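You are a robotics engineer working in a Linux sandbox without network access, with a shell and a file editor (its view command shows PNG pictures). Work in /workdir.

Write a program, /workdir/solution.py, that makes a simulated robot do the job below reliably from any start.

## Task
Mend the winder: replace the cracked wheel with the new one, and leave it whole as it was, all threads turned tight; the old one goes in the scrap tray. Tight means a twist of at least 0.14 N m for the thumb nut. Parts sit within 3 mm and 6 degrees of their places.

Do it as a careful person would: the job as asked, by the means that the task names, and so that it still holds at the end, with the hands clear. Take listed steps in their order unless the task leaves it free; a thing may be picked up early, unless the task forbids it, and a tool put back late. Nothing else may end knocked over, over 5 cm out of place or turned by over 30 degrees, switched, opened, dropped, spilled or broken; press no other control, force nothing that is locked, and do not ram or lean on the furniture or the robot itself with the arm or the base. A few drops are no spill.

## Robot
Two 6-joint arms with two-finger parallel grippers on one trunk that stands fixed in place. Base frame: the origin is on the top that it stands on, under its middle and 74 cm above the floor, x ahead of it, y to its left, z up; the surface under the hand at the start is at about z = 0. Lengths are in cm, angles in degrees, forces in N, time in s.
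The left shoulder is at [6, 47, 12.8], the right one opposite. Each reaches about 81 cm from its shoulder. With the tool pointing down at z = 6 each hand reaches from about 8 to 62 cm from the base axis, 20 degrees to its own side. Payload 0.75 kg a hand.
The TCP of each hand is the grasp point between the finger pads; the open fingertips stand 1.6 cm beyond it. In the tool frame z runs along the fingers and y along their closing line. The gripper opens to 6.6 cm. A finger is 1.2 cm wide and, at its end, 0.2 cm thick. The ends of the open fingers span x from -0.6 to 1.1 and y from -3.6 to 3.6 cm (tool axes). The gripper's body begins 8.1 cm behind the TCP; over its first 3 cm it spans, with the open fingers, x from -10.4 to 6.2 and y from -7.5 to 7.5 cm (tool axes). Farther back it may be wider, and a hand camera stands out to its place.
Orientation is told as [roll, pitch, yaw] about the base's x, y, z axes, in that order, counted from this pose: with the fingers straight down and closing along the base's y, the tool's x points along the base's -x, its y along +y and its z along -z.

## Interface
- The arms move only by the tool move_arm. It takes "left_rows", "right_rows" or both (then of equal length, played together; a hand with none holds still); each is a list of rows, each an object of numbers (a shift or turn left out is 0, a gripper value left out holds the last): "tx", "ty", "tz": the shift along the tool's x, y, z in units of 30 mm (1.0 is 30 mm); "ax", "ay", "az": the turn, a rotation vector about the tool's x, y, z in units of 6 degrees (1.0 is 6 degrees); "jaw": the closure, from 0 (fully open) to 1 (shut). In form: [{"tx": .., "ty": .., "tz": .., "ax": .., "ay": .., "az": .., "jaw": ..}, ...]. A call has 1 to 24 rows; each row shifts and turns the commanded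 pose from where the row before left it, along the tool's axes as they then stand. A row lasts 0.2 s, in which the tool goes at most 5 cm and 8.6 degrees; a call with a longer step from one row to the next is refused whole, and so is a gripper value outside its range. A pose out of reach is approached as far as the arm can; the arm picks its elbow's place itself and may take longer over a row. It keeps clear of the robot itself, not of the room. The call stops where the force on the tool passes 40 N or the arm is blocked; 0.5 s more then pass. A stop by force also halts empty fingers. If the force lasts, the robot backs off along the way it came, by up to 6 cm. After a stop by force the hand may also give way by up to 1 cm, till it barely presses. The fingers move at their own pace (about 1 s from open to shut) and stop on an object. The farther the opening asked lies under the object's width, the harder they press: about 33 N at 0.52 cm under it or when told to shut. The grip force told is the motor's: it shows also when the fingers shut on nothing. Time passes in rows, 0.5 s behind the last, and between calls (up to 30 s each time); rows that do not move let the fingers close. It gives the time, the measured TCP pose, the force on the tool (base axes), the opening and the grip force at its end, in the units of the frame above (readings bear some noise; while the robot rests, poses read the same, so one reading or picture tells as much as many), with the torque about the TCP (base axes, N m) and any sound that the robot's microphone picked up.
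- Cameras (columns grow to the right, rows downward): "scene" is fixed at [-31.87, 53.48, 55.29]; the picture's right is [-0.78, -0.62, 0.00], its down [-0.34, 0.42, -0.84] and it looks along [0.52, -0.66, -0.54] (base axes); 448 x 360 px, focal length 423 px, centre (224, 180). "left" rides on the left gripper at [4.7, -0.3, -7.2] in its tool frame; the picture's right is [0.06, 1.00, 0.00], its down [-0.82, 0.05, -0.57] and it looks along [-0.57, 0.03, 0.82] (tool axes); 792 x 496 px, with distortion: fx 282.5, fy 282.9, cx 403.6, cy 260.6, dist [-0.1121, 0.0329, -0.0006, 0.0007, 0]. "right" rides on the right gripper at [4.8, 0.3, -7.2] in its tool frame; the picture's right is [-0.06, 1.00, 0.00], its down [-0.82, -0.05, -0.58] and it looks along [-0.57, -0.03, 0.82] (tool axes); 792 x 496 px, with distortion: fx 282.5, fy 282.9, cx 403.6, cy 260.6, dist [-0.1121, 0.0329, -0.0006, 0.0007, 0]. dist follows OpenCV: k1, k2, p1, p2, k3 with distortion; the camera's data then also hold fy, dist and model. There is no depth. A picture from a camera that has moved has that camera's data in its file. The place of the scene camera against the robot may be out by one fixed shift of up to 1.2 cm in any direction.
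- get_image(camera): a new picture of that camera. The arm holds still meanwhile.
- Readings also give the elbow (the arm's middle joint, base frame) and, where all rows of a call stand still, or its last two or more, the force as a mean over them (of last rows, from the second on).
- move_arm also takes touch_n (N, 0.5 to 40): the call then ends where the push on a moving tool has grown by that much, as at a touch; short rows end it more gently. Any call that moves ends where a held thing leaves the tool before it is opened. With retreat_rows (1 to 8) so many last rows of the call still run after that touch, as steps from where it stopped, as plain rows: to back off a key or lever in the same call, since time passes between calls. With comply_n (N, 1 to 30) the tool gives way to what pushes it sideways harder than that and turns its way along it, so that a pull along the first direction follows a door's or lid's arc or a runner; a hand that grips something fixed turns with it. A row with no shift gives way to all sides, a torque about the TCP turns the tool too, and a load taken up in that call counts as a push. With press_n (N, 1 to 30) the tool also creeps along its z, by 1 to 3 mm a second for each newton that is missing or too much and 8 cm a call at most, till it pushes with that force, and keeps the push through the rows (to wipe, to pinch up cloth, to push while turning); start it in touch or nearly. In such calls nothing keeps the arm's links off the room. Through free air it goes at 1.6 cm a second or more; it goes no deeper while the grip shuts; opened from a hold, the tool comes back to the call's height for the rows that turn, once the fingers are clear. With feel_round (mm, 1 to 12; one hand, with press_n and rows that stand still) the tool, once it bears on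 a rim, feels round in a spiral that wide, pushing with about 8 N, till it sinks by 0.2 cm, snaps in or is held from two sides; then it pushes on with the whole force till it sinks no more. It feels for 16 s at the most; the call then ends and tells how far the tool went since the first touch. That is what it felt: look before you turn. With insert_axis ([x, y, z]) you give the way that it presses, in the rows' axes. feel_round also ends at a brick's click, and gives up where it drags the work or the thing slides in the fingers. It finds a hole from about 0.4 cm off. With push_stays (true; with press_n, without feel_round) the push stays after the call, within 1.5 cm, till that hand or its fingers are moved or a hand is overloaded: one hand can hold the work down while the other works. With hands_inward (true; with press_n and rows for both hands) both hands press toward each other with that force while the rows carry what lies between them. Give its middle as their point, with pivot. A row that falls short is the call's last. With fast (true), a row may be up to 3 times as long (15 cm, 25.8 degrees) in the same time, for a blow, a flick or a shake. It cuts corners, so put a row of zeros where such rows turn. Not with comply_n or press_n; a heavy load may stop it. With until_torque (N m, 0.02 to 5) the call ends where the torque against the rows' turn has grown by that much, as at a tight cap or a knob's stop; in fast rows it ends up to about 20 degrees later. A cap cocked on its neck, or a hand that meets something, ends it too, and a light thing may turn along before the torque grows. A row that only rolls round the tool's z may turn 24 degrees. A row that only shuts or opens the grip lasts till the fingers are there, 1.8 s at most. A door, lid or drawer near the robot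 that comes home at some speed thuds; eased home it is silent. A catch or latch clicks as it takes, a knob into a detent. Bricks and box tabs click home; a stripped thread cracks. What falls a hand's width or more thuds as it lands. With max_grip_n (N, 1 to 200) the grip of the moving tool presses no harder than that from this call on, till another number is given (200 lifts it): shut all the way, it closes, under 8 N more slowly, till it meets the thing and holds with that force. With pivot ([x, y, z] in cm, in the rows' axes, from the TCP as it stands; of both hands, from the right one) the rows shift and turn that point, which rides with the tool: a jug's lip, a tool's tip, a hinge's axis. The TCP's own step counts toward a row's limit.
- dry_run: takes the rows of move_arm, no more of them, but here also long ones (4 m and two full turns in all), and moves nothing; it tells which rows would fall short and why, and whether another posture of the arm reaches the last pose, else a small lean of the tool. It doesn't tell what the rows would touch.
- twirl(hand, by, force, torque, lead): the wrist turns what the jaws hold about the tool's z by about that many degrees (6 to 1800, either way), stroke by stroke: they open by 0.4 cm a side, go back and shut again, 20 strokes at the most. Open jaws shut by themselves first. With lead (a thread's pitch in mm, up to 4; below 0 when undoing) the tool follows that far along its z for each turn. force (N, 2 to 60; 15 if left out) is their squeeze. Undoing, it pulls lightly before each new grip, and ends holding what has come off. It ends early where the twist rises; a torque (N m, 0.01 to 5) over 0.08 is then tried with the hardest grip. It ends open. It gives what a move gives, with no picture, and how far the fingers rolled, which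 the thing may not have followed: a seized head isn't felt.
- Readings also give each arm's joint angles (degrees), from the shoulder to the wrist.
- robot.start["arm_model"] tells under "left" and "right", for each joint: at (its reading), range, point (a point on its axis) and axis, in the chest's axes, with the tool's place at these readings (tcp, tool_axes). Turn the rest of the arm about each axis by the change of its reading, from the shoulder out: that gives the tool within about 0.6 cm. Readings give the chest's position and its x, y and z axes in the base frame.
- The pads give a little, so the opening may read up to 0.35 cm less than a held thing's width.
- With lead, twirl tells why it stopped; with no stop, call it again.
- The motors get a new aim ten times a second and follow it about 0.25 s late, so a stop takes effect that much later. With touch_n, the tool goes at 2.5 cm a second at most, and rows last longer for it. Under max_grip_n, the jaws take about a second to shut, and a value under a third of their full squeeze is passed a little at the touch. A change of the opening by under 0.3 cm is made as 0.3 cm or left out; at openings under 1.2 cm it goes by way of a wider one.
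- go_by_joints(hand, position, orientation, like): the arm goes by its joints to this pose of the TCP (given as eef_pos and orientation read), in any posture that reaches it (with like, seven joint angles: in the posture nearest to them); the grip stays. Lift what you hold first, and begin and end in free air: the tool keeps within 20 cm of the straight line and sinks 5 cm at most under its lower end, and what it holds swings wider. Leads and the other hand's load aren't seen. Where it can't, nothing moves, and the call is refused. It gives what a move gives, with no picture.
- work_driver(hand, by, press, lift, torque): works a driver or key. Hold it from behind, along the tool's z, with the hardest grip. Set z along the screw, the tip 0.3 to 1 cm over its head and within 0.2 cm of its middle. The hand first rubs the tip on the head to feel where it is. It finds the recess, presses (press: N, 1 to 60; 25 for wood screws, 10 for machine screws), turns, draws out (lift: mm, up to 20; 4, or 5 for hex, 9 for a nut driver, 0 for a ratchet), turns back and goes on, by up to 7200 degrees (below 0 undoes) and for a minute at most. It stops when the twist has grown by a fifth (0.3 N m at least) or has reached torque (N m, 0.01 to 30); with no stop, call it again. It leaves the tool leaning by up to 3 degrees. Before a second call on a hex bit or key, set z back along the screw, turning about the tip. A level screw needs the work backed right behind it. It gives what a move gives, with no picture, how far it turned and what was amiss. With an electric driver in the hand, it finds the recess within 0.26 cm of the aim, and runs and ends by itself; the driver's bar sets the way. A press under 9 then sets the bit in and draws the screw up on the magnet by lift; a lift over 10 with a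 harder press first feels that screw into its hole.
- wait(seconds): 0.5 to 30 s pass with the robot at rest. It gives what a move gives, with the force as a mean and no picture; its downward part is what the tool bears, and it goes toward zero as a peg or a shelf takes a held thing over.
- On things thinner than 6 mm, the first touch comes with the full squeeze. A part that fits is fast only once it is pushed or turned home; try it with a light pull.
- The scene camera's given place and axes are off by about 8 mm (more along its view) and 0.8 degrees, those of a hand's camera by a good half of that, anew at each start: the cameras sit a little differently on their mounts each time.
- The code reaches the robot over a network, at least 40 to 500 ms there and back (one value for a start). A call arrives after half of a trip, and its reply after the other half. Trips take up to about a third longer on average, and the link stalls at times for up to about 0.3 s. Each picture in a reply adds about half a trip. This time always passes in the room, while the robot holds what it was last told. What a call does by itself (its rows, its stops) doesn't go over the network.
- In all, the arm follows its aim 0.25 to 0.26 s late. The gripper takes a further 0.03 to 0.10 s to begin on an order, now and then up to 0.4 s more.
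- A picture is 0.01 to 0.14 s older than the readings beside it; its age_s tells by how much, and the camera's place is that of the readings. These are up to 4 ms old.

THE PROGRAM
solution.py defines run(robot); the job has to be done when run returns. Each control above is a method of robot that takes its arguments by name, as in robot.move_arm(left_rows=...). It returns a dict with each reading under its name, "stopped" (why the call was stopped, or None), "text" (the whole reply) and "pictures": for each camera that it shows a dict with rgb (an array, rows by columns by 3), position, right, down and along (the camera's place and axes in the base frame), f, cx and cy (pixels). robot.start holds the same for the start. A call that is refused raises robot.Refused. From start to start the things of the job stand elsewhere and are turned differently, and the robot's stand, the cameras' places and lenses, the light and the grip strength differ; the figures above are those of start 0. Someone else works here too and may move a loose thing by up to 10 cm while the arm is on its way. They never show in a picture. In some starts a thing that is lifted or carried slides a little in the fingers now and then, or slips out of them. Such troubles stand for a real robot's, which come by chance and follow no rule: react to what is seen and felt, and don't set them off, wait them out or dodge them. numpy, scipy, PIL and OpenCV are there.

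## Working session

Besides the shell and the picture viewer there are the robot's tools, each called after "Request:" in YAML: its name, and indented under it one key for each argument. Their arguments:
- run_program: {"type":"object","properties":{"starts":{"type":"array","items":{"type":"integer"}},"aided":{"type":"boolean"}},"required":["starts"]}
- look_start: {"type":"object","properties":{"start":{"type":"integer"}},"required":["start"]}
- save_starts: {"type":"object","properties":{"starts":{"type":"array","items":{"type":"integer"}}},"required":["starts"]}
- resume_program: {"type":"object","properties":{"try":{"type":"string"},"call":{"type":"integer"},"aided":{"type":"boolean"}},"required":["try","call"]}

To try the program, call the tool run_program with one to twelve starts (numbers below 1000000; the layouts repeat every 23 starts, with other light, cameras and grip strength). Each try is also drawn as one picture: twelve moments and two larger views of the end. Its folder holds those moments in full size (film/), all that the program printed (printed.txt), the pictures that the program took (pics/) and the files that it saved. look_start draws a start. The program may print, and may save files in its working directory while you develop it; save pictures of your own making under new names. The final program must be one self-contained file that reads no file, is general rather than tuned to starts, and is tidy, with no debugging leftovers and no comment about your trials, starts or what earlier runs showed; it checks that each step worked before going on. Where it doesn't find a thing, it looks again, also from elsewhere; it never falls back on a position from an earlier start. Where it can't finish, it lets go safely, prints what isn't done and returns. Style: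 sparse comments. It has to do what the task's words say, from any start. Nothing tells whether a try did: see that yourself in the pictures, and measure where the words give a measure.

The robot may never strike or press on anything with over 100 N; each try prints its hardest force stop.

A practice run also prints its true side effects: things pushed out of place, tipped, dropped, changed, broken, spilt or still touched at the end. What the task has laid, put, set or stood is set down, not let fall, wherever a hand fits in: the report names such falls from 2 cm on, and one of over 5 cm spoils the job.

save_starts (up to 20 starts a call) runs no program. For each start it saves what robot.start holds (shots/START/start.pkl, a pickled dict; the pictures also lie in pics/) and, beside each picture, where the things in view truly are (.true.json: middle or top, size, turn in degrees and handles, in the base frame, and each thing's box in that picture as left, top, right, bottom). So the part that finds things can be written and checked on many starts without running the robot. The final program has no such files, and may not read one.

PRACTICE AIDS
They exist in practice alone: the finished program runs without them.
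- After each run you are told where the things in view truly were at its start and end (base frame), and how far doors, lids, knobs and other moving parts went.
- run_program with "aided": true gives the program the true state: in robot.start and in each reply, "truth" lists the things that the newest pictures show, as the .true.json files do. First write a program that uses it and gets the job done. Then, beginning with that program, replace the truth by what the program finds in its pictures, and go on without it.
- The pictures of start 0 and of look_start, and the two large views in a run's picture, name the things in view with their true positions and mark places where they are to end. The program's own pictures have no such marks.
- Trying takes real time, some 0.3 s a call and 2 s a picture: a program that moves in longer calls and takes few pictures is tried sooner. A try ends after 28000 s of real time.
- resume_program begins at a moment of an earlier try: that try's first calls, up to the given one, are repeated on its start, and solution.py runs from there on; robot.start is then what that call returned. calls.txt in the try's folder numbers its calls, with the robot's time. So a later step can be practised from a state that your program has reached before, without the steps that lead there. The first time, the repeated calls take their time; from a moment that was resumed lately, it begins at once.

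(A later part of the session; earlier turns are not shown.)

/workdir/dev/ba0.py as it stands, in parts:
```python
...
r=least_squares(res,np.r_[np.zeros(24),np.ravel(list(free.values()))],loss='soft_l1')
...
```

View /workdir/pics/m.png

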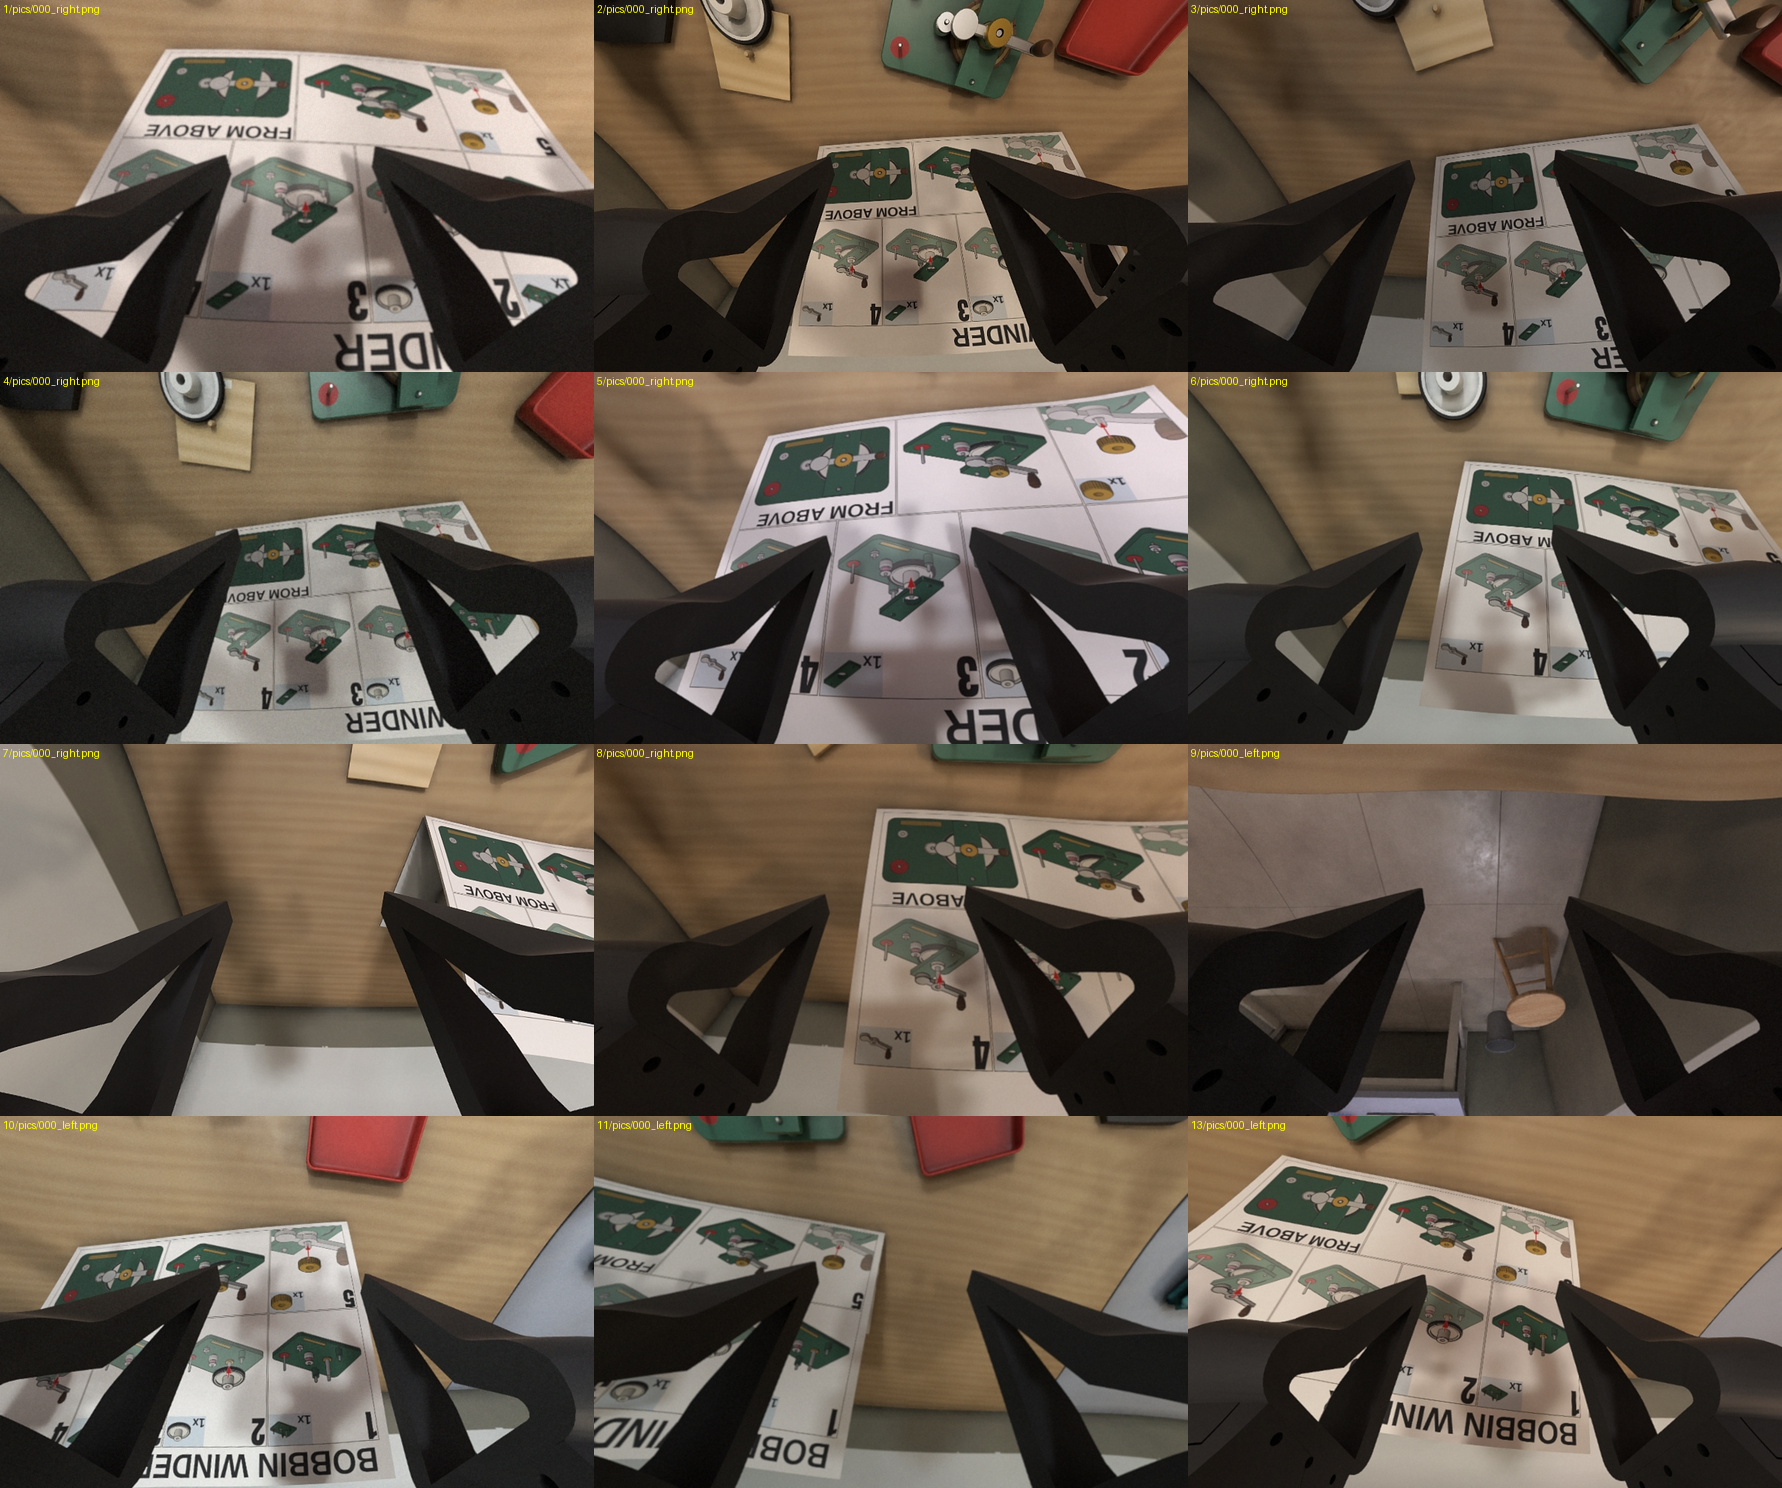

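```bash
cd /workdir
cat > dev/base1.py <<'EOF'
import numpy as np, cv2, pickle, time, re
from scipy.spatial.transform import Rotation as Rot
DOWN = np.diag([-1., 1., -1.])
LOG = open('log.txt', 'w')
def log(*a): print(*a, file=LOG, flush=True)
def rot(v): return Rot.from_rotvec(v).as_matrix()
def rvec(R): return Rot.from_matrix(R).as_rotvec()
def rpy(o): return Rot.from_euler('xyz', o, degrees=True).as_matrix() @ DOWN
def ori(R): return Rot.from_matrix(R @ DOWN).as_euler('xyz', degrees=True)
def pose(R, p):
    T = np.eye(4); T[:3, :3] = R; T[:3, 3] = p; return T
def diff(A, B): return np.r_[B[:3, 3] - A[:3, 3], rvec(B[:3, :3] @ A[:3, :3].T)]
def nudge(T, d): return pose(rot(d[3:]) @ T[:3, :3], T[:3, 3] + d[:3])
J6 = [0, 1, 3, 4, 5, 6]
class Arm:
    def __init__(s, robot, h):
        s.r, s.h = robot, h; d = robot.start; m = d['arm_model'][h]
        c = np.array(d['chest position'])
        s.q0 = np.radians(m['at'])[J6]; s.pt = np.array(m['point'])[J6] + c
        s.ax = np.array(m['axis'])[J6]; s.ax /= np.linalg.norm(s.ax, axis=1)[:, None]
        s.home = pose(Rot.from_matrix(np.array(m['tool_axes']).T).as_matrix(), m['tcp'] + c)
        s.take(d); s.cmd = s.T.copy()
    def take(s, d):
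        h = s.h; s.d = d
        s.T = pose(rpy(d[h+'_orientation']), d[h+'_eef_pos']); s.q = np.radians(d[h+'_joint angles'])[J6]
        s.F = np.array(d[h+'_ft_force']); s.M = np.array(d[h+'_wrist_torque']); s.opening = d[h+'_opening']
        s.notes = [l for l in d['text'].split('\n') if not l.startswith(('left_', 'right_', 'chest', 't:')) and 'joints allow' not in l]
    def fk(s, q):
        G = np.eye(4); A = []; P = []
        for a, p, dq in zip(s.ax, s.pt, q - s.q0):
            A.append(G[:3, :3] @ a); P.append(G[:3, :3] @ p + G[:3, 3])
            R = rot(a * dq); G = G @ pose(R, p - R @ p)
        T = G @ s.home; A = np.array(A)
        return T, np.r_[np.cross(A, T[:3, 3] - np.array(P)).T, A.T]
    def ik(s, T, q=None):
        q = s.q.copy() if q is None else q.copy()
        for _ in range(30):
            F, J = s.fk(q); dq = np.linalg.solve(J, diff(F, T)); q += dq * min(1, .3 / max(abs(dq).max(), 1e-9))
            if abs(dq).max() < 1e-6: break
        return q
    def path(s, A, B, step=3., turn=8.):
        d = diff(A, B); n = int(max(1, np.ceil(np.linalg.norm(d[:3])/step), np.ceil(np.degrees(np.linalg.norm(d[3:]))/turn)))
        return [nudge(A, d * (i+1) / n) for i in range(n)]
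    def play(s, Ts, jaw=None, **kw):
        for i in range(0, len(Ts), 24):
            rows = []
            for T in Ts[i:i+24]:
                L = np.linalg.inv(s.cmd) @ T; s.cmd = T
                rows.append(dict(zip(('tx', 'ty', 'tz', 'ax', 'ay', 'az'), map(float, np.r_[L[:3, 3]/3, np.degrees(rvec(L[:3, :3]))/6]))))
                if jaw is not None: rows[-1]['jaw'] = float(jaw)
            s.take(s.r.move_arm(**{s.h+'_rows': rows}, **kw))
            if s.d['stopped'] or any('out of reach' in n for n in s.notes):
                log('   STOP', s.d['stopped'], s.notes); s.cmd = s.T.copy(); break
    def go(s, p, o, **kw):
        s.play(s.path(s.cmd, pose(rpy(o), np.array(p, float))), **kw)
    def show(s, tag=''):
        log(tag, 't', s.d['t'], s.h, s.T[:3, 3].round(2), ori(s.T[:3, :3]).round(1), 'F', s.F, 'M', s.M, 'op', s.opening, s.d[s.h+'_grip_force'], s.d['stopped'], s.notes)
    def snap(s, name):
        d = s.r.get_image(camera=s.h); d['read'] = s.d; d['hand'] = s.h; d['cmd'] = s.cmd
        pickle.dump(d, open(f'{name}.pkl', 'wb')); return d
EOF
cat > dev/e7.py <<'EOF'
def run(robot):
    np.set_printoptions(suppress=True, linewidth=200)
    L, R = Arm(robot, 'left'), Arm(robot, 'right')
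    T = {t['name']: t for t in robot.start['truth'] if 'centre' in t}
    c = np.array(T['thumb nut']['centre'])
    for a, s in ((L, 1), (R, -1)):
        a.go([26, 30*s, 27], [0, 0, 0])
    for a, s in ((L, 1), (R, -1)):
        a.go([30, 34*s, 14], [0, 0, 0])
        for k, j in enumerate((0, .3, .6, .9)):
            a.play([a.cmd], jaw=j); a.show(); a.snap(f'f{a.h[0]}{k}')
        a.play([a.cmd], jaw=0)
        a.go([24, 25*s, 20], [0, 0, 0])
        for k, y in enumerate((0, 60, 120, 180, 240) if s < 0 else (0, -60, -120, -180, -240)):
            if k: a.go([c[0], c[1], 13], [0, 0, y + 30*s])
            a.go([c[0], c[1], 13], [0, 0, y]); a.show(); a.snap(f'w{a.h[0]}{k}')
        a.go([c[0], c[1], 16], [0, 0, -120*s])
        if s > 0: a.go([24, 25*s, 20], [0, 0, 0])
    a = R; rng = np.random.default_rng(0)
    a.go([c[0]+1.5, c[1]-1, 14], [0, 0, 90]); B = a.cmd
    pats = {'none': [], 'A1x1': [1, -.8, .6, -.4, .2], 'A1x2': [1, 1, -.8, -.8, .6, .6, -.45, -.45, .3, .3, -.15, -.15], 'long': [1.3*(-1)**k*(1-k/16) for k in range(16)]}
    for name, pat in pats.items():
        for k in range(6):
            G = nudge(B, np.r_[rng.uniform(-.7, .7, 3), rng.uniform(-.02, .02, 3)])
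            J = a.fk(a.q)[1]
            a.play([G] + [nudge(G, J @ (np.radians([.8, .9, .9, 1.2, 1.0, 1.2]) * w)) for w in pat] + [G])
            e = diff(G, a.T)
            log(name, e[:3].round(2), np.degrees(e[3:]).round(1), 'dq', np.degrees(np.linalg.solve(J, e)).round(2), a.F)
EOF
cat dev/base1.py dev/e7.py > solution.py
```

```text
(no output)
```

Request:
run_program:
  starts: [0,2,8,19]
  aided: true

```text
start 0: the program ran to its end; ended at 171 s after 80 calls; force stops 0; side effects: none; picture: runs/010_start0/film.png
truly, at the start (base frame, cm): bobbin winder middle [18.2, -2.5, 3.8], turned -94.0 degrees; new wheel middle [18.9, -24.2, 2.5], turned -16.0 degrees; bearing bridge middle [18.4, 0.5, 4.1], turned -94.0 degrees; crank middle [18.4, 1.1, 7.2], turned -94.0 degrees; thumb nut middle [18.4, 0.5, 7.0], turned -94.0 degrees; cracked wheel middle [18.4, 0.5, 3.5], turned -94.0 degrees; scrap tray top [14.7, 21.3, 0.4], turned -63.0 degrees; winder leaflet middle [39.1, -4.1, 13.3], turned -97.0 degrees; spare wheel board middle [14.9, -21.3, 1.0], turned -106.0 degrees; scrap tray middle [14.7, 21.3, 1.3], turned -63.0 degrees
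truly, at the end (base frame, cm): bobbin winder middle [18.2, -2.5, 3.8], turned -94.0 degrees; new wheel middle [18.9, -24.2, 2.5], turned -16.0 degrees; bearing bridge middle [18.4, 0.5, 4.1], turned -94.0 degrees; crank middle [18.4, 1.1, 7.2], turned -94.0 degrees; thumb nut middle [18.4, 0.5, 7.0], turned -94.0 degrees; cracked wheel middle [18.4, 0.5, 3.5], turned -94.0 degrees; scrap tray top [14.7, 21.3, 0.4], turned -63.0 degrees; winder leaflet middle [39.1, -4.1, 13.3], turned -97.0 degrees; scrap tray middle [14.7, 21.3, 1.3], turned -63.0 degrees; spare wheel board middle [14.9, -21.3, 1.0], turned -106.0 degrees

start 2: the program ran to its end; ended at 137 s after 80 calls; force stops 0; side effects: none; picture: runs/010_start2/film.png
truly, at the start (base frame, cm): bobbin winder middle [18.5, -1.8, 3.8], turned -108.0 degrees; new wheel middle [13.3, -30.4, 2.5], turned 159.0 degrees; bearing bridge middle [19.4, 1.1, 4.1], turned -108.0 degrees; crank middle [19.6, 1.6, 7.2], turned -108.0 degrees; thumb nut middle [19.4, 1.1, 7.0], turned -108.0 degrees; cracked wheel middle [19.4, 1.1, 3.5], turned -108.0 degrees; scrap tray top [17.1, 20.5, 0.4], turned -106.0 degrees; winder leaflet middle [42.8, -3.5, 13.3], turned -90.0 degrees; scrap tray middle [17.1, 20.5, 1.3], turned -106.0 degrees; spare wheel board middle [18.5, -31.2, 1.0], turned -106.0 degrees
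truly, at the end (base frame, cm): bobbin winder middle [18.5, -1.8, 3.8], turned -108.0 degrees; new wheel middle [13.3, -30.4, 2.5], turned 159.0 degrees; bearing bridge middle [19.4, 1.1, 4.1], turned -108.0 degrees; crank middle [19.6, 1.6, 7.2], turned -108.0 degrees; thumb nut middle [19.4, 1.1, 7.0], turned -108.0 degrees; cracked wheel middle [19.4, 1.1, 3.5], turned -108.0 degrees; scrap tray top [17.1, 20.5, 0.4], turned -106.0 degrees; scrap tray middle [17.1, 20.5, 1.3], turned -106.0 degrees; winder leaflet middle [42.8, -3.5, 13.3], turned -90.0 degrees; spare wheel board middle [18.5, -31.2, 1.0], turned -106.0 degrees

start 8: the program ran to its end; ended at 126 s after 80 calls; force stops 0; side effects: none; picture: runs/010_start8/film.png
truly, at the start (base frame, cm): bobbin winder middle [19.2, -1.9, 3.8], turned -92.0 degrees; new wheel middle [16.8, -27.9, 2.5], turned 121.0 degrees; bearing bridge middle [19.3, 1.1, 4.1], turned -92.0 degrees; crank middle [19.3, 1.6, 7.2], turned -92.0 degrees; thumb nut middle [19.3, 1.1, 7.0], turned -92.0 degrees; cracked wheel middle [19.3, 1.1, 3.5], turned -92.0 degrees; scrap tray top [8.6, 21.7, 0.4], turned -95.0 degrees; winder leaflet middle [40.8, 2.6, 13.3], turned -93.0 degrees; spare wheel board middle [17.1, -21.8, 1.0], turned -64.0 degrees; scrap tray middle [8.6, 21.7, 1.3], turned -95.0 degrees
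truly, at the end (base frame, cm): bobbin winder middle [19.2, -1.9, 3.8], turned -92.0 degrees; new wheel middle [16.8, -27.9, 2.5], turned 121.0 degrees; bearing bridge middle [19.3, 1.1, 4.1], turned -92.0 degrees; crank middle [19.3, 1.6, 7.2], turned -92.0 degrees; thumb nut middle [19.3, 1.1, 7.0], turned -92.0 degrees; cracked wheel middle [19.3, 1.1, 3.5], turned -92.0 degrees; scrap tray top [8.6, 21.7, 0.4], turned -95.0 degrees; winder leaflet middle [40.8, 2.6, 13.3], turned -93.0 degrees; scrap tray middle [8.6, 21.7, 1.3], turned -95.0 degrees; spare wheel board middle [17.1, -21.8, 1.0], turned -64.0 degrees

start 19: the program ran to its end; ended at 147 s after 80 calls; force stops 0; side effects: none; picture: runs/010_start19/film.png
truly, at the start (base frame, cm): bobbin winder middle [18.8, -4.2, 3.8], turned -80.0 degrees; new wheel middle [19.9, -27.0, 2.5], turned -56.0 degrees; bearing bridge middle [18.3, -1.3, 4.1], turned -80.0 degrees; crank middle [18.2, -0.8, 7.2], turned -80.0 degrees; thumb nut middle [18.3, -1.3, 7.0], turned -80.0 degrees; cracked wheel middle [18.3, -1.3, 3.5], turned -80.0 degrees; scrap tray top [11.5, 15.8, 0.4], turned -91.0 degrees; winder leaflet middle [40.8, 5.3, 13.3], turned -84.0 degrees; spare wheel board middle [15.5, -25.3, 1.0], turned -70.0 degrees; scrap tray middle [11.5, 15.8, 1.3], turned -91.0 degrees
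truly, at the end (base frame, cm): bobbin winder middle [18.8, -4.2, 3.8], turned -80.0 degrees; new wheel middle [19.9, -27.0, 2.5], turned -56.0 degrees; bearing bridge middle [18.3, -1.3, 4.1], turned -80.0 degrees; crank middle [18.2, -0.8, 7.2], turned -80.0 degrees; thumb nut middle [18.3, -1.3, 7.0], turned -80.0 degrees; cracked wheel middle [18.3, -1.3, 3.5], turned -80.0 degrees; scrap tray top [11.5, 15.8, 0.4], turned -91.0 degrees; winder leaflet middle [40.8, 5.3, 13.3], turned -84.0 degrees; scrap tray middle [11.5, 15.8, 1.3], turned -91.0 degrees; spare wheel board middle [15.5, -25.3, 1.0], turned -70.0 degrees
```

```bash
cd /workdir; grep -h STOP runs/010_*/log.txt | cut -c1-200; tail -24 runs/010_start0/log.txt; tail -18 runs/010_start8/log.txt
```

```text
none [-0.11  0.13 -0.31] [-0.5 -0.4  0.2] dq [ 0.4   0.56 -0.32 -0.55  0.11  0.3 ] [1.4 4.6 0.9]
none [-0.11 -0.16 -0.86] [-1.6 -0.1  0.7] dq [ 0.31  0.96  0.11 -0.58  0.42 -0.37] [-0.6 -1.4 -2.1]
none [-0.09  0.16 -0.91] [-1. -0.  0.] dq [ 0.28  1.21 -0.24 -0.31 -0.07  0.32] [ 1.8  7.2 -2.3]
none [0.32 0.12 0.02] [-0.  -0.5  0.1] dq [-0.12  0.37 -0.65 -0.49  0.17 -0.13] [1.5 2.  2.6]
none [ 0.04  0.1  -1.03] [-1.3 -0.3  0.1] dq [ 0.27  1.38 -0.28 -0.69  0.05  0.3 ] [ 3.5 11.2  1.1]
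none [ 0.1   0.08 -0.41] [-0.5 -0.3  0.3] dq [ 0.08  0.63 -0.24 -0.4   0.02 -0.21] [1.1 8.  1. ]
A1x1 [ 0.04  0.02 -0.1 ] [-0.3 -0.5  0.1] dq [ 0.18  0.2  -0.14 -0.53  0.07  0.13] [0.2 1.7 1.6]
A1x1 [ 0.06 -0.06 -0.67] [-1.2 -0.2  0.2] dq [ 0.12  0.88 -0.15 -0.51  0.37 -0.06] [-0.2  1.5 -1.4]
A1x1 [ 0.16 -0.15 -0.55] [-0.6 -0.3 -0.1] dq [-0.03  0.31  0.56 -0.51 -0.39  0.13] [ 0.  -2.6 -2.1]
A1x1 [ 0.15 -0.11 -0.78] [-1.2 -0.1 -0.1] dq [-0.04  0.89  0.04 -0.39  0.18  0.07] [ 0.8  3.5 -1.1]
A1x1 [-0.1   0.03 -0.09] [-0.5 -0.2  0.1] dq [ 0.27  0.32 -0.35 -0.37  0.42  0.21] [-1.4 -3.7  0. ]
A1x1 [-0.12 -0.1  -0.59] [-0.7 -0.2 -0.1] dq [ 0.27  0.35  0.58 -0.4  -0.32  0.4 ] [-0.6  2.8 -0.4]
A1x2 [ 0.18 -0.13 -0.33] [-0.6 -0.5 -0.1] dq [ 0.01  0.28  0.18 -0.64  0.01  0.21] [ 0.5  0.9 -0.4]
A1x2 [ 0.31 -0.22 -0.54] [-0.9 -0.3 -0.2] dq [-0.21  0.44  0.32 -0.52  0.02 -0.01] [-0.1 -4.  -3. ]
A1x2 [ 0.18 -0.06 -0.39] [-0.7 -0.4  0.1] dq [ 0.03  0.49 -0.05 -0.61  0.08  0.02] [0.4 4.6 0.1]
A1x2 [ 0.24  0.   -0.4 ] [-0.5 -0.5  0.1] dq [-0.01  0.53 -0.09 -0.64 -0.07 -0.  ] [3.1 5.7 0.9]
A1x2 [ 0.16 -0.04 -0.51] [-0.7 -0.5  0. ] dq [ 0.07  0.59 -0.02 -0.66 -0.01  0.14] [-0.1 -0.7 -0.1]
A1x2 [ 0.25 -0.08 -0.28] [-0.5 -0.6  0.1] dq [-0.03  0.26  0.11 -0.69 -0.08 -0.08] [ 0.1 -1.8 -0.5]
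long [ 0.23 -0.11 -0.63] [-1.  -0.5  0. ] dq [ 0.01  0.71  0.05 -0.75  0.09  0.06] [ 0.6  1.5 -0.3]
long [ 0.13  0.03 -0.43] [-0.7 -0.4 -0.1] dq [ 0.08  0.7  -0.31 -0.53  0.19  0.24] [2.2 7.7 1.2]
long [ 0.06 -0.02 -0.77] [-0.9 -0.3  0.1] dq [ 0.17  0.77  0.23 -0.6  -0.19  0.13] [2.9 8.4 0.8]
long [ 0.25 -0.17 -0.36] [-0.8 -0.3 -0.1] dq [-0.12  0.42  0.02 -0.51  0.25  0.05] [ 0.8 -1.4 -1.6]
long [ 0.04 -0.06 -0.52] [-0.8 -0.3 -0.1] dq [ 0.16  0.54  0.14 -0.56 -0.01  0.32] [0.9 0.8 0. ]
long [ 0.2  -0.06 -0.62] [-1.  -0.4  0.1] dq [ 0.03  0.82 -0.15 -0.67  0.18 -0.01] [ 0.9  2.6 -0.4]
A1x1 [-0.08  0.04  0.07] [-0.7 -0.3  0.1] dq [ 0.29  0.46 -0.9  -0.45  1.01  0.23] [ -4.  -13.1  -3.4]
A1x1 [-0.13  0.08 -0.54] [-1.  -0.2  0.1] dq [ 0.35  0.89 -0.45 -0.46  0.46  0.26] [-1.5 -1.8 -1.2]
A1x1 [-0.26 -0.05 -0.31] [-0.9 -0.2  0. ] dq [ 0.47  0.42 -0.09 -0.5   0.46  0.51] [-0.9 -1.9 -0.7]
A1x1 [-0.08 -0.09 -0.77] [-1.5 -0.1 -0.1] dq [ 0.25  1.01 -0.19 -0.47  0.59  0.36] [-0.6 -0.5 -2.4]
A1x1 [-0.02  0.07 -0.35] [-0.4 -0.2  0.1] dq [ 0.18  0.45 -0.07 -0.34 -0.08  0.12] [0.9 6.5 2.2]
A1x1 [ 0.02  0.12 -0.16] [-0.1 -0.3  0.2] dq [ 0.15  0.31 -0.19 -0.32 -0.12 -0.04] [3.6 8.  2.5]
A1x2 [ 0.02  0.13 -0.52] [-0.4 -0.2 -0.1] dq [ 0.14  0.7  -0.17 -0.3  -0.17  0.29] [3.3 9.7 1.4]
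A1x2 [-0.03 -0.01 -0.58] [-0.7 -0.2  0. ] dq [ 0.17  0.55  0.19 -0.37 -0.13  0.15] [2.3 8.4 2.2]
A1x2 [ 0.05  0.14 -0.43] [-0.6 -0.2  0.1] dq [ 0.15  0.82 -0.54 -0.39  0.21  0.12] [1.4 4.6 0.1]
A1x2 [ 0.01  0.14 -0.57] [-0.4 -0.3  0.1] dq [ 0.2   0.69 -0.05 -0.42 -0.31  0.18] [ 2.8 10.   1. ]
A1x2 [ 0.19 -0.03 -0.38] [-0.5 -0.5 -0.1] dq [ 0.02  0.45 -0.05 -0.6  -0.03  0.17] [1.3 1.1 0.6]
A1x2 [ 0.2  -0.06 -0.33] [-0.7 -0.1  0. ] dq [-0.13  0.56 -0.29 -0.27  0.37 -0.13] [-0.9 -5.7 -2.7]
long [ 0.09  0.06 -0.56] [-0.8 -0.4  0.1] dq [ 0.16  0.84 -0.33 -0.61  0.16  0.09] [ 3.2 12.1  2.3]
long [ 0.01 -0.14 -0.61] [-1.2  0.  -0. ] dq [ 0.06  0.75 -0.07 -0.29  0.48  0.1 ] [ 1.2  2.8 -1.7]
long [-0.07 -0.15 -0.53] [-0.8 -0.2 -0. ] dq [ 0.22  0.29  0.56 -0.48 -0.11  0.25] [-2.4 -5.5 -1.6]
long [ 0.1   0.12 -0.34] [-0.4 -0.4  0.1] dq [ 0.14  0.62 -0.35 -0.5   0.01  0.1 ] [1.8 6.3 1.7]
long [ 0.06  0.03 -0.37] [-0.3 -0.4  0. ] dq [ 0.15  0.3   0.22 -0.5  -0.37  0.19] [1.7 3.7 1.2]
long [ 0.03 -0.03 -0.76] [-1.1  0.   0. ] dq [ 0.09  0.97 -0.14 -0.33  0.23  0.11] [ 1.4  5.8 -1.3]
```

```bash
cd /workdir; cat > dev/ld.py <<'EOF'
import pickle, numpy as np
from PIL import Image
def ld(f):
    d=pickle.load(open(f,'rb')); return d, d['pictures'][d['hand']]
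EOF
python3 - <<'EOF'
import sys; sys.path.insert(0,'/workdir/dev')
from ld import *
W=Image.new('RGB',(1584,2*330*2))
for k,f in enumerate(['fr0','fr1','fr2','fr3']):
    d,c=ld(f'/workdir/runs/010_start8/{f}.pkl'); print(d['read']['right_opening'])
    im=(255*(c['rgb']/255.)**0.55).astype('uint8')
    if k in(0,):
        W.paste(Image.fromarray(im).crop((0,166,792,496)).resize((1584,660),Image.LANCZOS),(0,0))
    else:
        W.paste(Image.fromarray(im).crop((0,166,792,496)),(((k-1)%2)*792,660+((k-1)//2)*330))
W.save('/workdir/pics/m.png')
EOF
```

```text
6.61
4.6
2.58
0.61
```

View /workdir/pics/m.png

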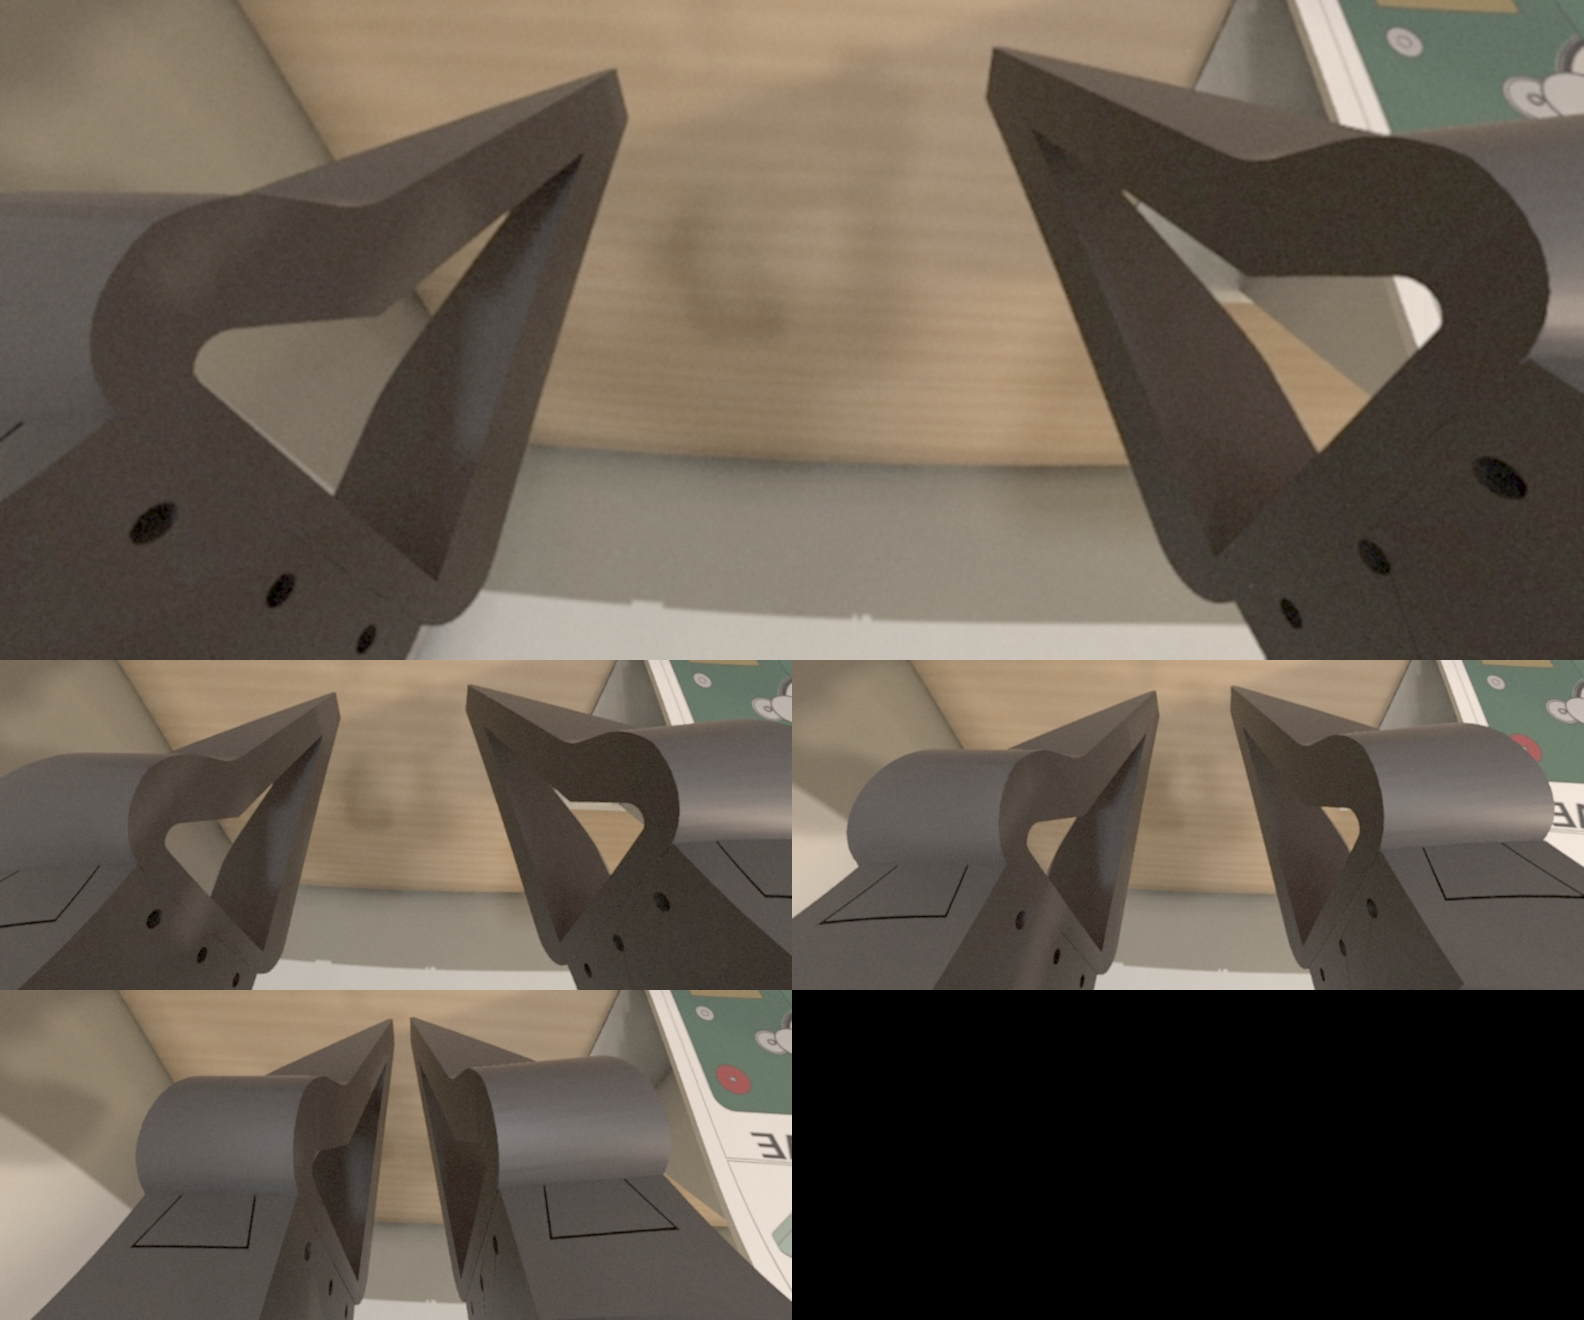

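```bash
mkdir -p /workdir/src; cd /workdir; cat > src/a_head.py <<'EOF'
"""Replace the bobbin winder's cracked wheel, guided by the hand cameras."""
import cv2
import numpy as np
from scipy.spatial.transform import Rotation

rad, deg, norm, inv = np.radians, np.degrees, np.linalg.norm, np.linalg.inv
DOWN = np.diag([-1.0, 1.0, -1.0])
UP = np.array([0.0, 0.0, 1.0])


def rot(v):
    return Rotation.from_rotvec(v).as_matrix()


def rvec(R):
    return Rotation.from_matrix(R).as_rotvec()


def pose(R=np.eye(3), p=(0, 0, 0)):
    T = np.eye(4)
    T[:3, :3], T[:3, 3] = R, p
    return T


def flat(x=0.0, y=0.0, z=0.0, yaw=0.0):
    return pose(rot(UP * rad(yaw)), (x, y, z))


def yaw_of(T):
    return deg(np.arctan2(T[1, 0], T[0, 0]))


def tilt_of(T):
    return deg(np.arccos(np.clip(T[2, 2], -1, 1)))


def wrap(angle, period=360):
    return (angle + period / 2) % period - period / 2


def apply(T, X):
    return np.asarray(X, float) @ T[:3, :3].T + T[:3, 3]


def diff(A, B):
    return np.r_[B[:3, 3] - A[:3, 3], rvec(B[:3, :3] @ A[:3, :3].T)]


def nudge(T, d):
    return pose(rot(d[3:]) @ T[:3, :3], T[:3, 3] + d[:3])


def shifted(T, d):
    return pose(T[:3, :3], T[:3, 3] + d)
EOF
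cat > src/b_edges.py <<'EOF'


# ---------------------------------------------------------------- edge models

# Expected change of log colour on crossing an edge outward; ANY takes either sign.
ANY = (0.0, 0.0, 0.0)
GREEN = (0.9, -0.9, 0.0)
YELLOW = (-0.7, 0.0, 0.7)
RED = (-0.8, 0.8, 0.0)
DARK = (0.33, 0.33, 0.33)
LIGHT = (-0.33, -0.33, -0.33)


def circle(r, x=0.0, y=0.0, n=40):
    a = (np.arange(n) + 0.5) * 2 * np.pi / n
    out = np.c_[np.cos(a), np.sin(a)]
    return out * r + (x, y), out


def segment(a, b, n):
    a, b = np.array(a, float), np.array(b, float)
    d = (b - a) / norm(b - a)
    return a + np.outer((np.arange(n) + 0.5) / n, b - a), np.tile([d[1], -d[0]], (n, 1))


def rectangle(x0, x1, y0, y1, r=0.0, counts=(20, 20)):
    parts = [segment((x0 + r, y0), (x1 - r, y0), counts[0]), segment((x1, y0 + r), (x1, y1 - r), counts[1]),
             segment((x1 - r, y1), (x0 + r, y1), counts[0]), segment((x0, y1 - r), (x0, y0 + r), counts[1])]
    if r:
        pts, out = circle(r, n=16)
        parts.append((pts + np.where(out > 0, (x1 - r, y1 - r), (x0 + r, y0 + r)), out))
    return np.vstack([p[0] for p in parts]), np.vstack([p[1] for p in parts])


class Shape:
    """Sampled edges of a rigid thing, and the simple solids with which it hides edges."""

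    def __init__(self):
        self.P, self.out, self.along, self.colour = (np.zeros((0, 3)) for _ in range(4))
        self.side, self.tag = np.zeros(0), np.zeros(0, str)
        self.cylinders, self.boxes = [], []

    def add(self, P, out, along, colour, side=0, tag=''):
        n = len(P)
        self.P, self.out = np.vstack([self.P, P]), np.vstack([self.out, np.broadcast_to(out, (n, 3))])
        self.along = np.vstack([self.along, np.broadcast_to(along, (n, 3))])
        self.colour = np.vstack([self.colour, np.tile(colour, (n, 1))])
        self.side, self.tag = np.r_[self.side, np.full(n, side)], np.r_[self.tag, np.full(n, tag)]

    def edge(self, outline, z, colour=ANY, side=0, tag=''):
        """side 1 or -1 keeps the edge only where its outward wall faces the camera, or faces away."""
        pts, out = outline
        out = np.c_[out, np.zeros(len(out))]
        self.add(np.c_[pts, np.full(len(pts), z)], out, np.cross(UP, out), colour, side, tag)

    def silhouette(self, outline, z0, z1, colour, tag=''):
        self.edge(outline, z0, colour, 1, tag)
        self.edge(outline, z1, colour, -1, tag)

    def hides(self, eye, X):
        """Which points X are hidden from eye; both in the shape's frame."""
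        d = eye - X
        length = norm(d, axis=1)
        d = d / length[:, None]
        d = np.where(abs(d) < 1e-9, 1e-9, d)
        hidden = np.zeros(len(X), bool)
        for lo, hi in self.boxes:
            a, b = (lo - X) / d, (hi - X) / d
            enter, leave = np.minimum(a, b).max(1), np.maximum(a, b).min(1)
            hidden |= np.minimum(leave, length) > np.maximum(enter, 0.25)
        for x, y, r, z0, z1 in self.cylinders:
            q = X[:, :2] - (x, y)
            a, b = (d[:, :2] ** 2).sum(1), (q * d[:, :2]).sum(1)
            root = b * b - a * ((q * q).sum(1) - r * r)
            s = np.sqrt(np.maximum(root, 0))
            u, v = (z0 - X[:, 2]) / d[:, 2], (z1 - X[:, 2]) / d[:, 2]
            enter, leave = np.maximum((-b - s) / a, np.minimum(u, v)), np.minimum((-b + s) / a, np.maximum(u, v))
            hidden |= (root > 0) & (np.minimum(leave, length) > np.maximum(enter, 0.25))
        return hidden


class View:
    """One picture, with the camera's pose C in the frame that its things are placed in."""

    def __init__(self, pic, C=None):
        self.rgb = np.ascontiguousarray(pic['rgb'])
        self.img = cv2.GaussianBlur(self.rgb.astype(np.float32), (0, 0), 0.7)
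        self.height, self.width = self.rgb.shape[:2]
        self.f = np.array([pic['f'], pic.get('fy', pic['f'])], float)
        self.centre = np.array([pic['cx'], pic['cy']], float)
        self.dist = np.array(pic.get('dist', np.zeros(5)), float)
        given = pose(Rotation.from_matrix(np.c_[pic['right'], pic['down'], pic['along']]).as_matrix(), pic['position'])
        self.C = given if C is None else C
        self.mask = np.zeros((self.height, self.width), np.uint8)

    def project(self, X):
        Y = (X - self.C[:3, 3]) @ self.C[:3, :3]
        depth = np.maximum(Y[..., 2], 0.2)
        x, y = np.clip(Y[..., 0] / depth, -2.5, 2.5), np.clip(Y[..., 1] / depth, -2.5, 2.5)
        k1, k2, p1, p2, k3 = self.dist
        r = x * x + y * y
        s = 1 + r * (k1 + r * (k2 + r * k3))
        uv = np.stack([x * s + 2 * p1 * x * y + p2 * (r + 2 * x * x), y * s + p1 * (r + 2 * y * y) + 2 * p2 * x * y], -1)
        return uv * self.f + self.centre

    def sample(self, image, uv, border=cv2.BORDER_REPLICATE):
        uv = uv.astype(np.float32)
        return cv2.remap(image, uv[..., 0], uv[..., 1], cv2.INTER_LINEAR, borderMode=border)

    def clear(self, uv, margin=3):
        ok = ((uv >= margin) & (uv < (self.width - 1 - margin, self.height - 1 - margin))).all(-1)
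        ij = np.where(ok[..., None], uv, 0).round().astype(int)
        return ok & (self.mask[ij[..., 1], ij[..., 0]] == 0)

    def visible(self, shape, T, others=()):
        eye = apply(inv(T), self.C[:3, 3])
        facing = ((eye - shape.P) * shape.out).sum(1)
        ok = (shape.side * facing >= 0) & ~shape.hides(eye, shape.P)
        X = apply(T, shape.P)
        for other, U in others:
            Ui = inv(U)
            ok &= ~other.hides(apply(Ui, self.C[:3, 3]), apply(Ui, X))
        return np.flatnonzero(ok & self.clear(self.project(X)))

    def normals(self, shape, T, index):
        P = shape.P[index]
        uv = self.project(apply(T, P))
        t = self.project(apply(T, P + 0.02 * shape.along[index])) - uv
        o = self.project(apply(T, P + 0.02 * shape.out[index])) - uv
        n = np.c_[t[:, 1], -t[:, 0]] / (norm(t, axis=1)[:, None] + 1e-9)
        return uv, n * np.where((n * o).sum(1) < 0, -1, 1)[:, None]

    def profiles(self, uv, n, colour, reach):
        """Edge strength and colour slope along each normal, at whole pixels from -reach to reach."""
        steps = np.arange(-reach - 3, reach + 4)
        line = uv[:, None] + n[:, None] * steps[None, :, None]
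        t = np.c_[-n[:, 1], n[:, 0]][:, None]
        prof = sum(self.sample(self.img, line + k * t) for k in (-1.5, 0, 1.5)) / 3
        slope = (prof[:, 4:-2] - prof[:, 2:-4]) / 2
        level = (prof[:, :-6] + prof[:, 1:-5] + prof[:, 5:-1] + prof[:, 6:]) / 4 + 10
        g = slope / level
        signed = (g * colour[:, None]).sum(2)
        strength = np.where(colour.any(1)[:, None], signed, norm(g, axis=2) * 0.58)
        return np.maximum(strength, 0), slope

    def find_edges(self, uv, n, colour, reach):
        """Offset of the likeliest edge along each normal, and a weight from 0 to 1."""
        strength, slope = self.profiles(uv, n, colour, reach + 1)
        steps = np.arange(-reach, reach + 1)
        mid = strength[:, 1:-1]
        peak = (mid >= strength[:, :-2]) & (mid >= strength[:, 2:])
        score = peak * mid / (mid + 0.06) * np.exp(-(steps / (reach + 0.5)) ** 2)
        k, rows = score.argmax(1) + 1, np.arange(len(uv))
        a, b, c = ((slope[rows, k + j] * slope[rows, k]).sum(1) for j in (-1, 0, 1))
        fine = np.clip((c - a) / (2 * np.maximum(2 * b - a - c, 1e-6)), -0.8, 0.8)
        weight = np.clip((strength[rows, k] - 0.012) / 0.035, 0, 1) * (score.max(1) > 0)
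        return k - reach - 1 + fine, weight


class Fit:
    """A fitted pose T; support is the share of visible edge samples that found their edge."""

    def __init__(self, T, support=0.0, count=0, cov=np.eye(6)):
        self.T, self.support, self.count, self.cov = T, support, count, cov


def information(shift, turn, lever=(0, 0, 0)):
    """Prior weight of a pose that may be shifted (cm), and turned (degrees) about a point at lever from it."""
    A = np.eye(6)
    A[:3, 3:] = np.cross(np.eye(3), lever).T * -1
    var = np.r_[np.broadcast_to(shift, 3), rad(np.broadcast_to(turn, 3))] ** 2
    return inv(A @ np.diag(var) @ A.T)


def fit_shape(sights, T, prior, reaches=(10, 6, 4, 3, 2, 2), anchor=None):
    """Fit a pose to sights: (view, shape, others that hide it)."""
    anchor = T if anchor is None else anchor
    H = prior
    for reach in reaches:
        found = []
        for view, shape, others in sights:
            index = view.visible(shape, T, others)
            if len(index):
                uv, n = view.normals(shape, T, index)
                offset, weight = view.find_edges(uv, n, shape.colour[index], reach)
                found.append((view, shape.P[index], uv + n * offset[:, None], n, weight))
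        if not found:
            return Fit(T)
        weight = np.concatenate([f[4] for f in found])

        def misses(U):
            return np.concatenate([((v.project(apply(U, P)) - goal) * n).sum(1) for v, P, goal, n, _ in found])

        J = np.stack([(misses(nudge(T, e * 1e-4)) - misses(T)) / 1e-4 for e in np.eye(6)], 1)
        for scale in (0.6, 0.4, 0.3):
            r = misses(T)
            w = 0.5 * weight / (1 + (r / (scale * reach)) ** 2) ** 2 / max(1, reach / 3) ** 2
            H = J.T @ (J * w[:, None]) + prior
            T = nudge(T, -np.linalg.solve(H, J.T @ (w * r) + prior @ diff(anchor, T)))
    good = weight * (abs(misses(T)) < 1.1)
    return Fit(T, good.mean(), good.sum(), inv(H))
EOF
cat > dev/lib.py <<'EOF'
import pickle, glob, sys, os
for f in sorted(glob.glob('/workdir/src/*.py')): exec(compile(open(f).read(), f, 'exec'))
from PIL import Image
np.set_printoptions(suppress=True, linewidth=200, precision=3)
def readpose(d, h): return pose(Rotation.from_euler('xyz', d[h+'_orientation'], degrees=True).as_matrix() @ DOWN, d[h+'_eef_pos'])
def ld(f):
    d = pickle.load(open(f, 'rb')); return d, d['pictures'][d['hand']]
def overlay(view, items, scale=2, crop=None, gamma=0.8):
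    im = (255*(view.rgb/255.)**gamma).astype('uint8')
    im = cv2.resize(im, None, fx=scale, fy=scale, interpolation=cv2.INTER_CUBIC)
    for k, (shape, T) in enumerate(items):
        idx = view.visible(shape, T, [o for j, o in enumerate(items) if j != k])
        if not len(idx): continue
        uv, n = view.normals(shape, T, idx); off, w = view.find_edges(uv, n, shape.colour[idx], 2)
        for p, o, ww in zip(uv, off, w):
            c = (0,255,0) if ww > .5 and abs(o) < 1.1 else ((255,255,0) if ww > .1 and abs(o) < 1.1 else (255,0,255))
            cv2.circle(im, tuple((((p+.5)*scale-.5)*8).round().astype(int)), 10, c, -1, cv2.LINE_AA, 3)
    if crop: im = im[int(crop[1]*scale):int(crop[3]*scale), int(crop[0]*scale):int(crop[2]*scale)]
    return im
def sheet(ims, cols=2, out='/workdir/pics/m.png'):
    h = max(i.shape[0] for i in ims); w = max(i.shape[1] for i in ims)
    W = np.zeros((h*((len(ims)+cols-1)//cols), w*cols, 3), 'uint8')
    for k, i in enumerate(ims): W[(k//cols)*h:(k//cols)*h+i.shape[0], (k%cols)*w:(k%cols)*w+i.shape[1]] = i
    Image.fromarray(W).save(out)
def calibrate(build, par, free, obs, iters=(6,4,3,2,2), pprior=None, verbose=True):
    """obs: list of [view, T, others, extra, prior]; build(par, extra)->Shape. joint GN with Schur"""
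    for reach in iters:
        Hs = np.zeros((len(free),)*2); gs = np.zeros(len(free)); keep = []; allr = []
        cache = {}
        for o in obs:
            view, T, others, extra, prior = o[:5]
            if extra not in cache: cache[extra] = build(par, extra), [build({**par, k: par[k]+1e-3}, extra) for k in free]
            S, SS = cache[extra]
            idx = view.visible(S, T, others); uv, n = view.normals(S, T, idx)
            off, wt = view.find_edges(uv, n, S.colour[idx], reach)
            r = -off; w = wt/(1+(r/(.4*reach))**2)**2
            f = lambda s, U: ((view.project(apply(U, s.P[idx]))-uv)*n).sum(1)
            A = np.stack([f(S, nudge(T, e*1e-4))/1e-4 for e in np.eye(6)], 1); B = np.stack([f(s, T)/1e-3 for s in SS], 1)
            Haa = A.T@(A*w[:, None])+prior; Hab = A.T@(B*w[:, None]); ga = A.T@(w*r)+(prior@diff(o[5], T) if len(o) > 5 else 0)
            Hs += B.T@(B*w[:, None])-Hab.T@np.linalg.solve(Haa, Hab); gs += B.T@(w*r)-Hab.T@np.linalg.solve(Haa, ga)
            keep.append((Haa, Hab, ga)); allr.append(r[wt > .5])
        Hs += np.eye(len(free))*20
        dp = -np.linalg.solve(Hs, gs)
        for k, d in zip(free, dp): par[k] += d
        for o, (Haa, Hab, ga) in zip(obs, keep): o[1] = nudge(o[1], -np.linalg.solve(Haa, ga+Hab@dp))
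        allr = np.concatenate(allr)
    sd = np.sqrt(np.diag(inv(Hs)))
    if verbose: print('mad', np.median(abs(allr)).round(3), len(allr)); print(', '.join(f'{k}={par[k]:.3f}({s:.3f})' for k, s in zip(free, sd)))
    return par
EOF
cat > dev/cal_f.py <<'EOF'
exec(open('/workdir/dev/lib.py').read())
def nominal(h):
    s = 1 if h == 'left' else -1
    right = np.array([0.06*s, .9982, 0]); along = np.array([-.574, .0345*s, .818])
    return pose(Rotation.from_matrix(np.c_[right, np.cross(along, right), along]).as_matrix(), [4.745, -.28*s, -7.175])
# triangulate hand-picked finger corners (start 8, right, fully open) using mirror symmetry
d, c = ld('/workdir/runs/010_start8/fr0.pkl'); v = View(c, nominal('right'))
pts = dict(A=((615,68),(994,47)), B=((628,117),(987,98)), C=((492,555),(1160,535)), D=((248,192),(1385,136)), W0=((510,212),(1122,188)), W1=((380,316),(1250,276)), W2=((235,328),(1395,277)), W3=((200,385),(1440,330)), W4=((335,497),(1318,453)), K=((350,207),(1255,161)), h1=((153,522),(1499,477)), h2=((281,590),(1374,556)), h3=((367,638),(1291,613)))
from scipy.optimize import least_squares
names = [k for k in pts if k not in ('D', 'W0', 'W4')]
def res(p):
    v.C = nudge(nominal('right'), p[:6]); o = []
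    for i, k in enumerate(names):
        for s, uv in zip((-1, 1), pts[k]):
            X = np.array([p[6+2*i], s*3.3, p[7+2*i]])
            o.append(v.project(X)-((np.array(uv)+.5)/2-.5+[0, 166]))
    return np.r_[np.ravel(o), p[:3]/[.01,1,.01], p[3:6]/[.05,.0001,.05]]
r = least_squares(res, np.r_[np.zeros(6), np.zeros(2*len(names))])
print(r.x[:6], np.std(r.fun))
for i, k in enumerate(names): print(k, r.x[6+2*i:8+2*i])
EOF
python3 dev/cal_f.py
```

```text
[-0.    -0.118 -0.    -0.01   0.    -0.005] 0.7531402246836391
A [1.085 2.034]
B [0.101 2.062]
C [-1.097 -4.961]
W1 [ 1.784 -4.36 ]
W2 [ 2.544 -5.158]
W3 [ 2.454 -5.467]
K [ 2.571 -4.004]
h1 [ 2.057 -5.992]
h2 [ 1.082 -5.985]
h3 [ 0.103 -5.979]
```

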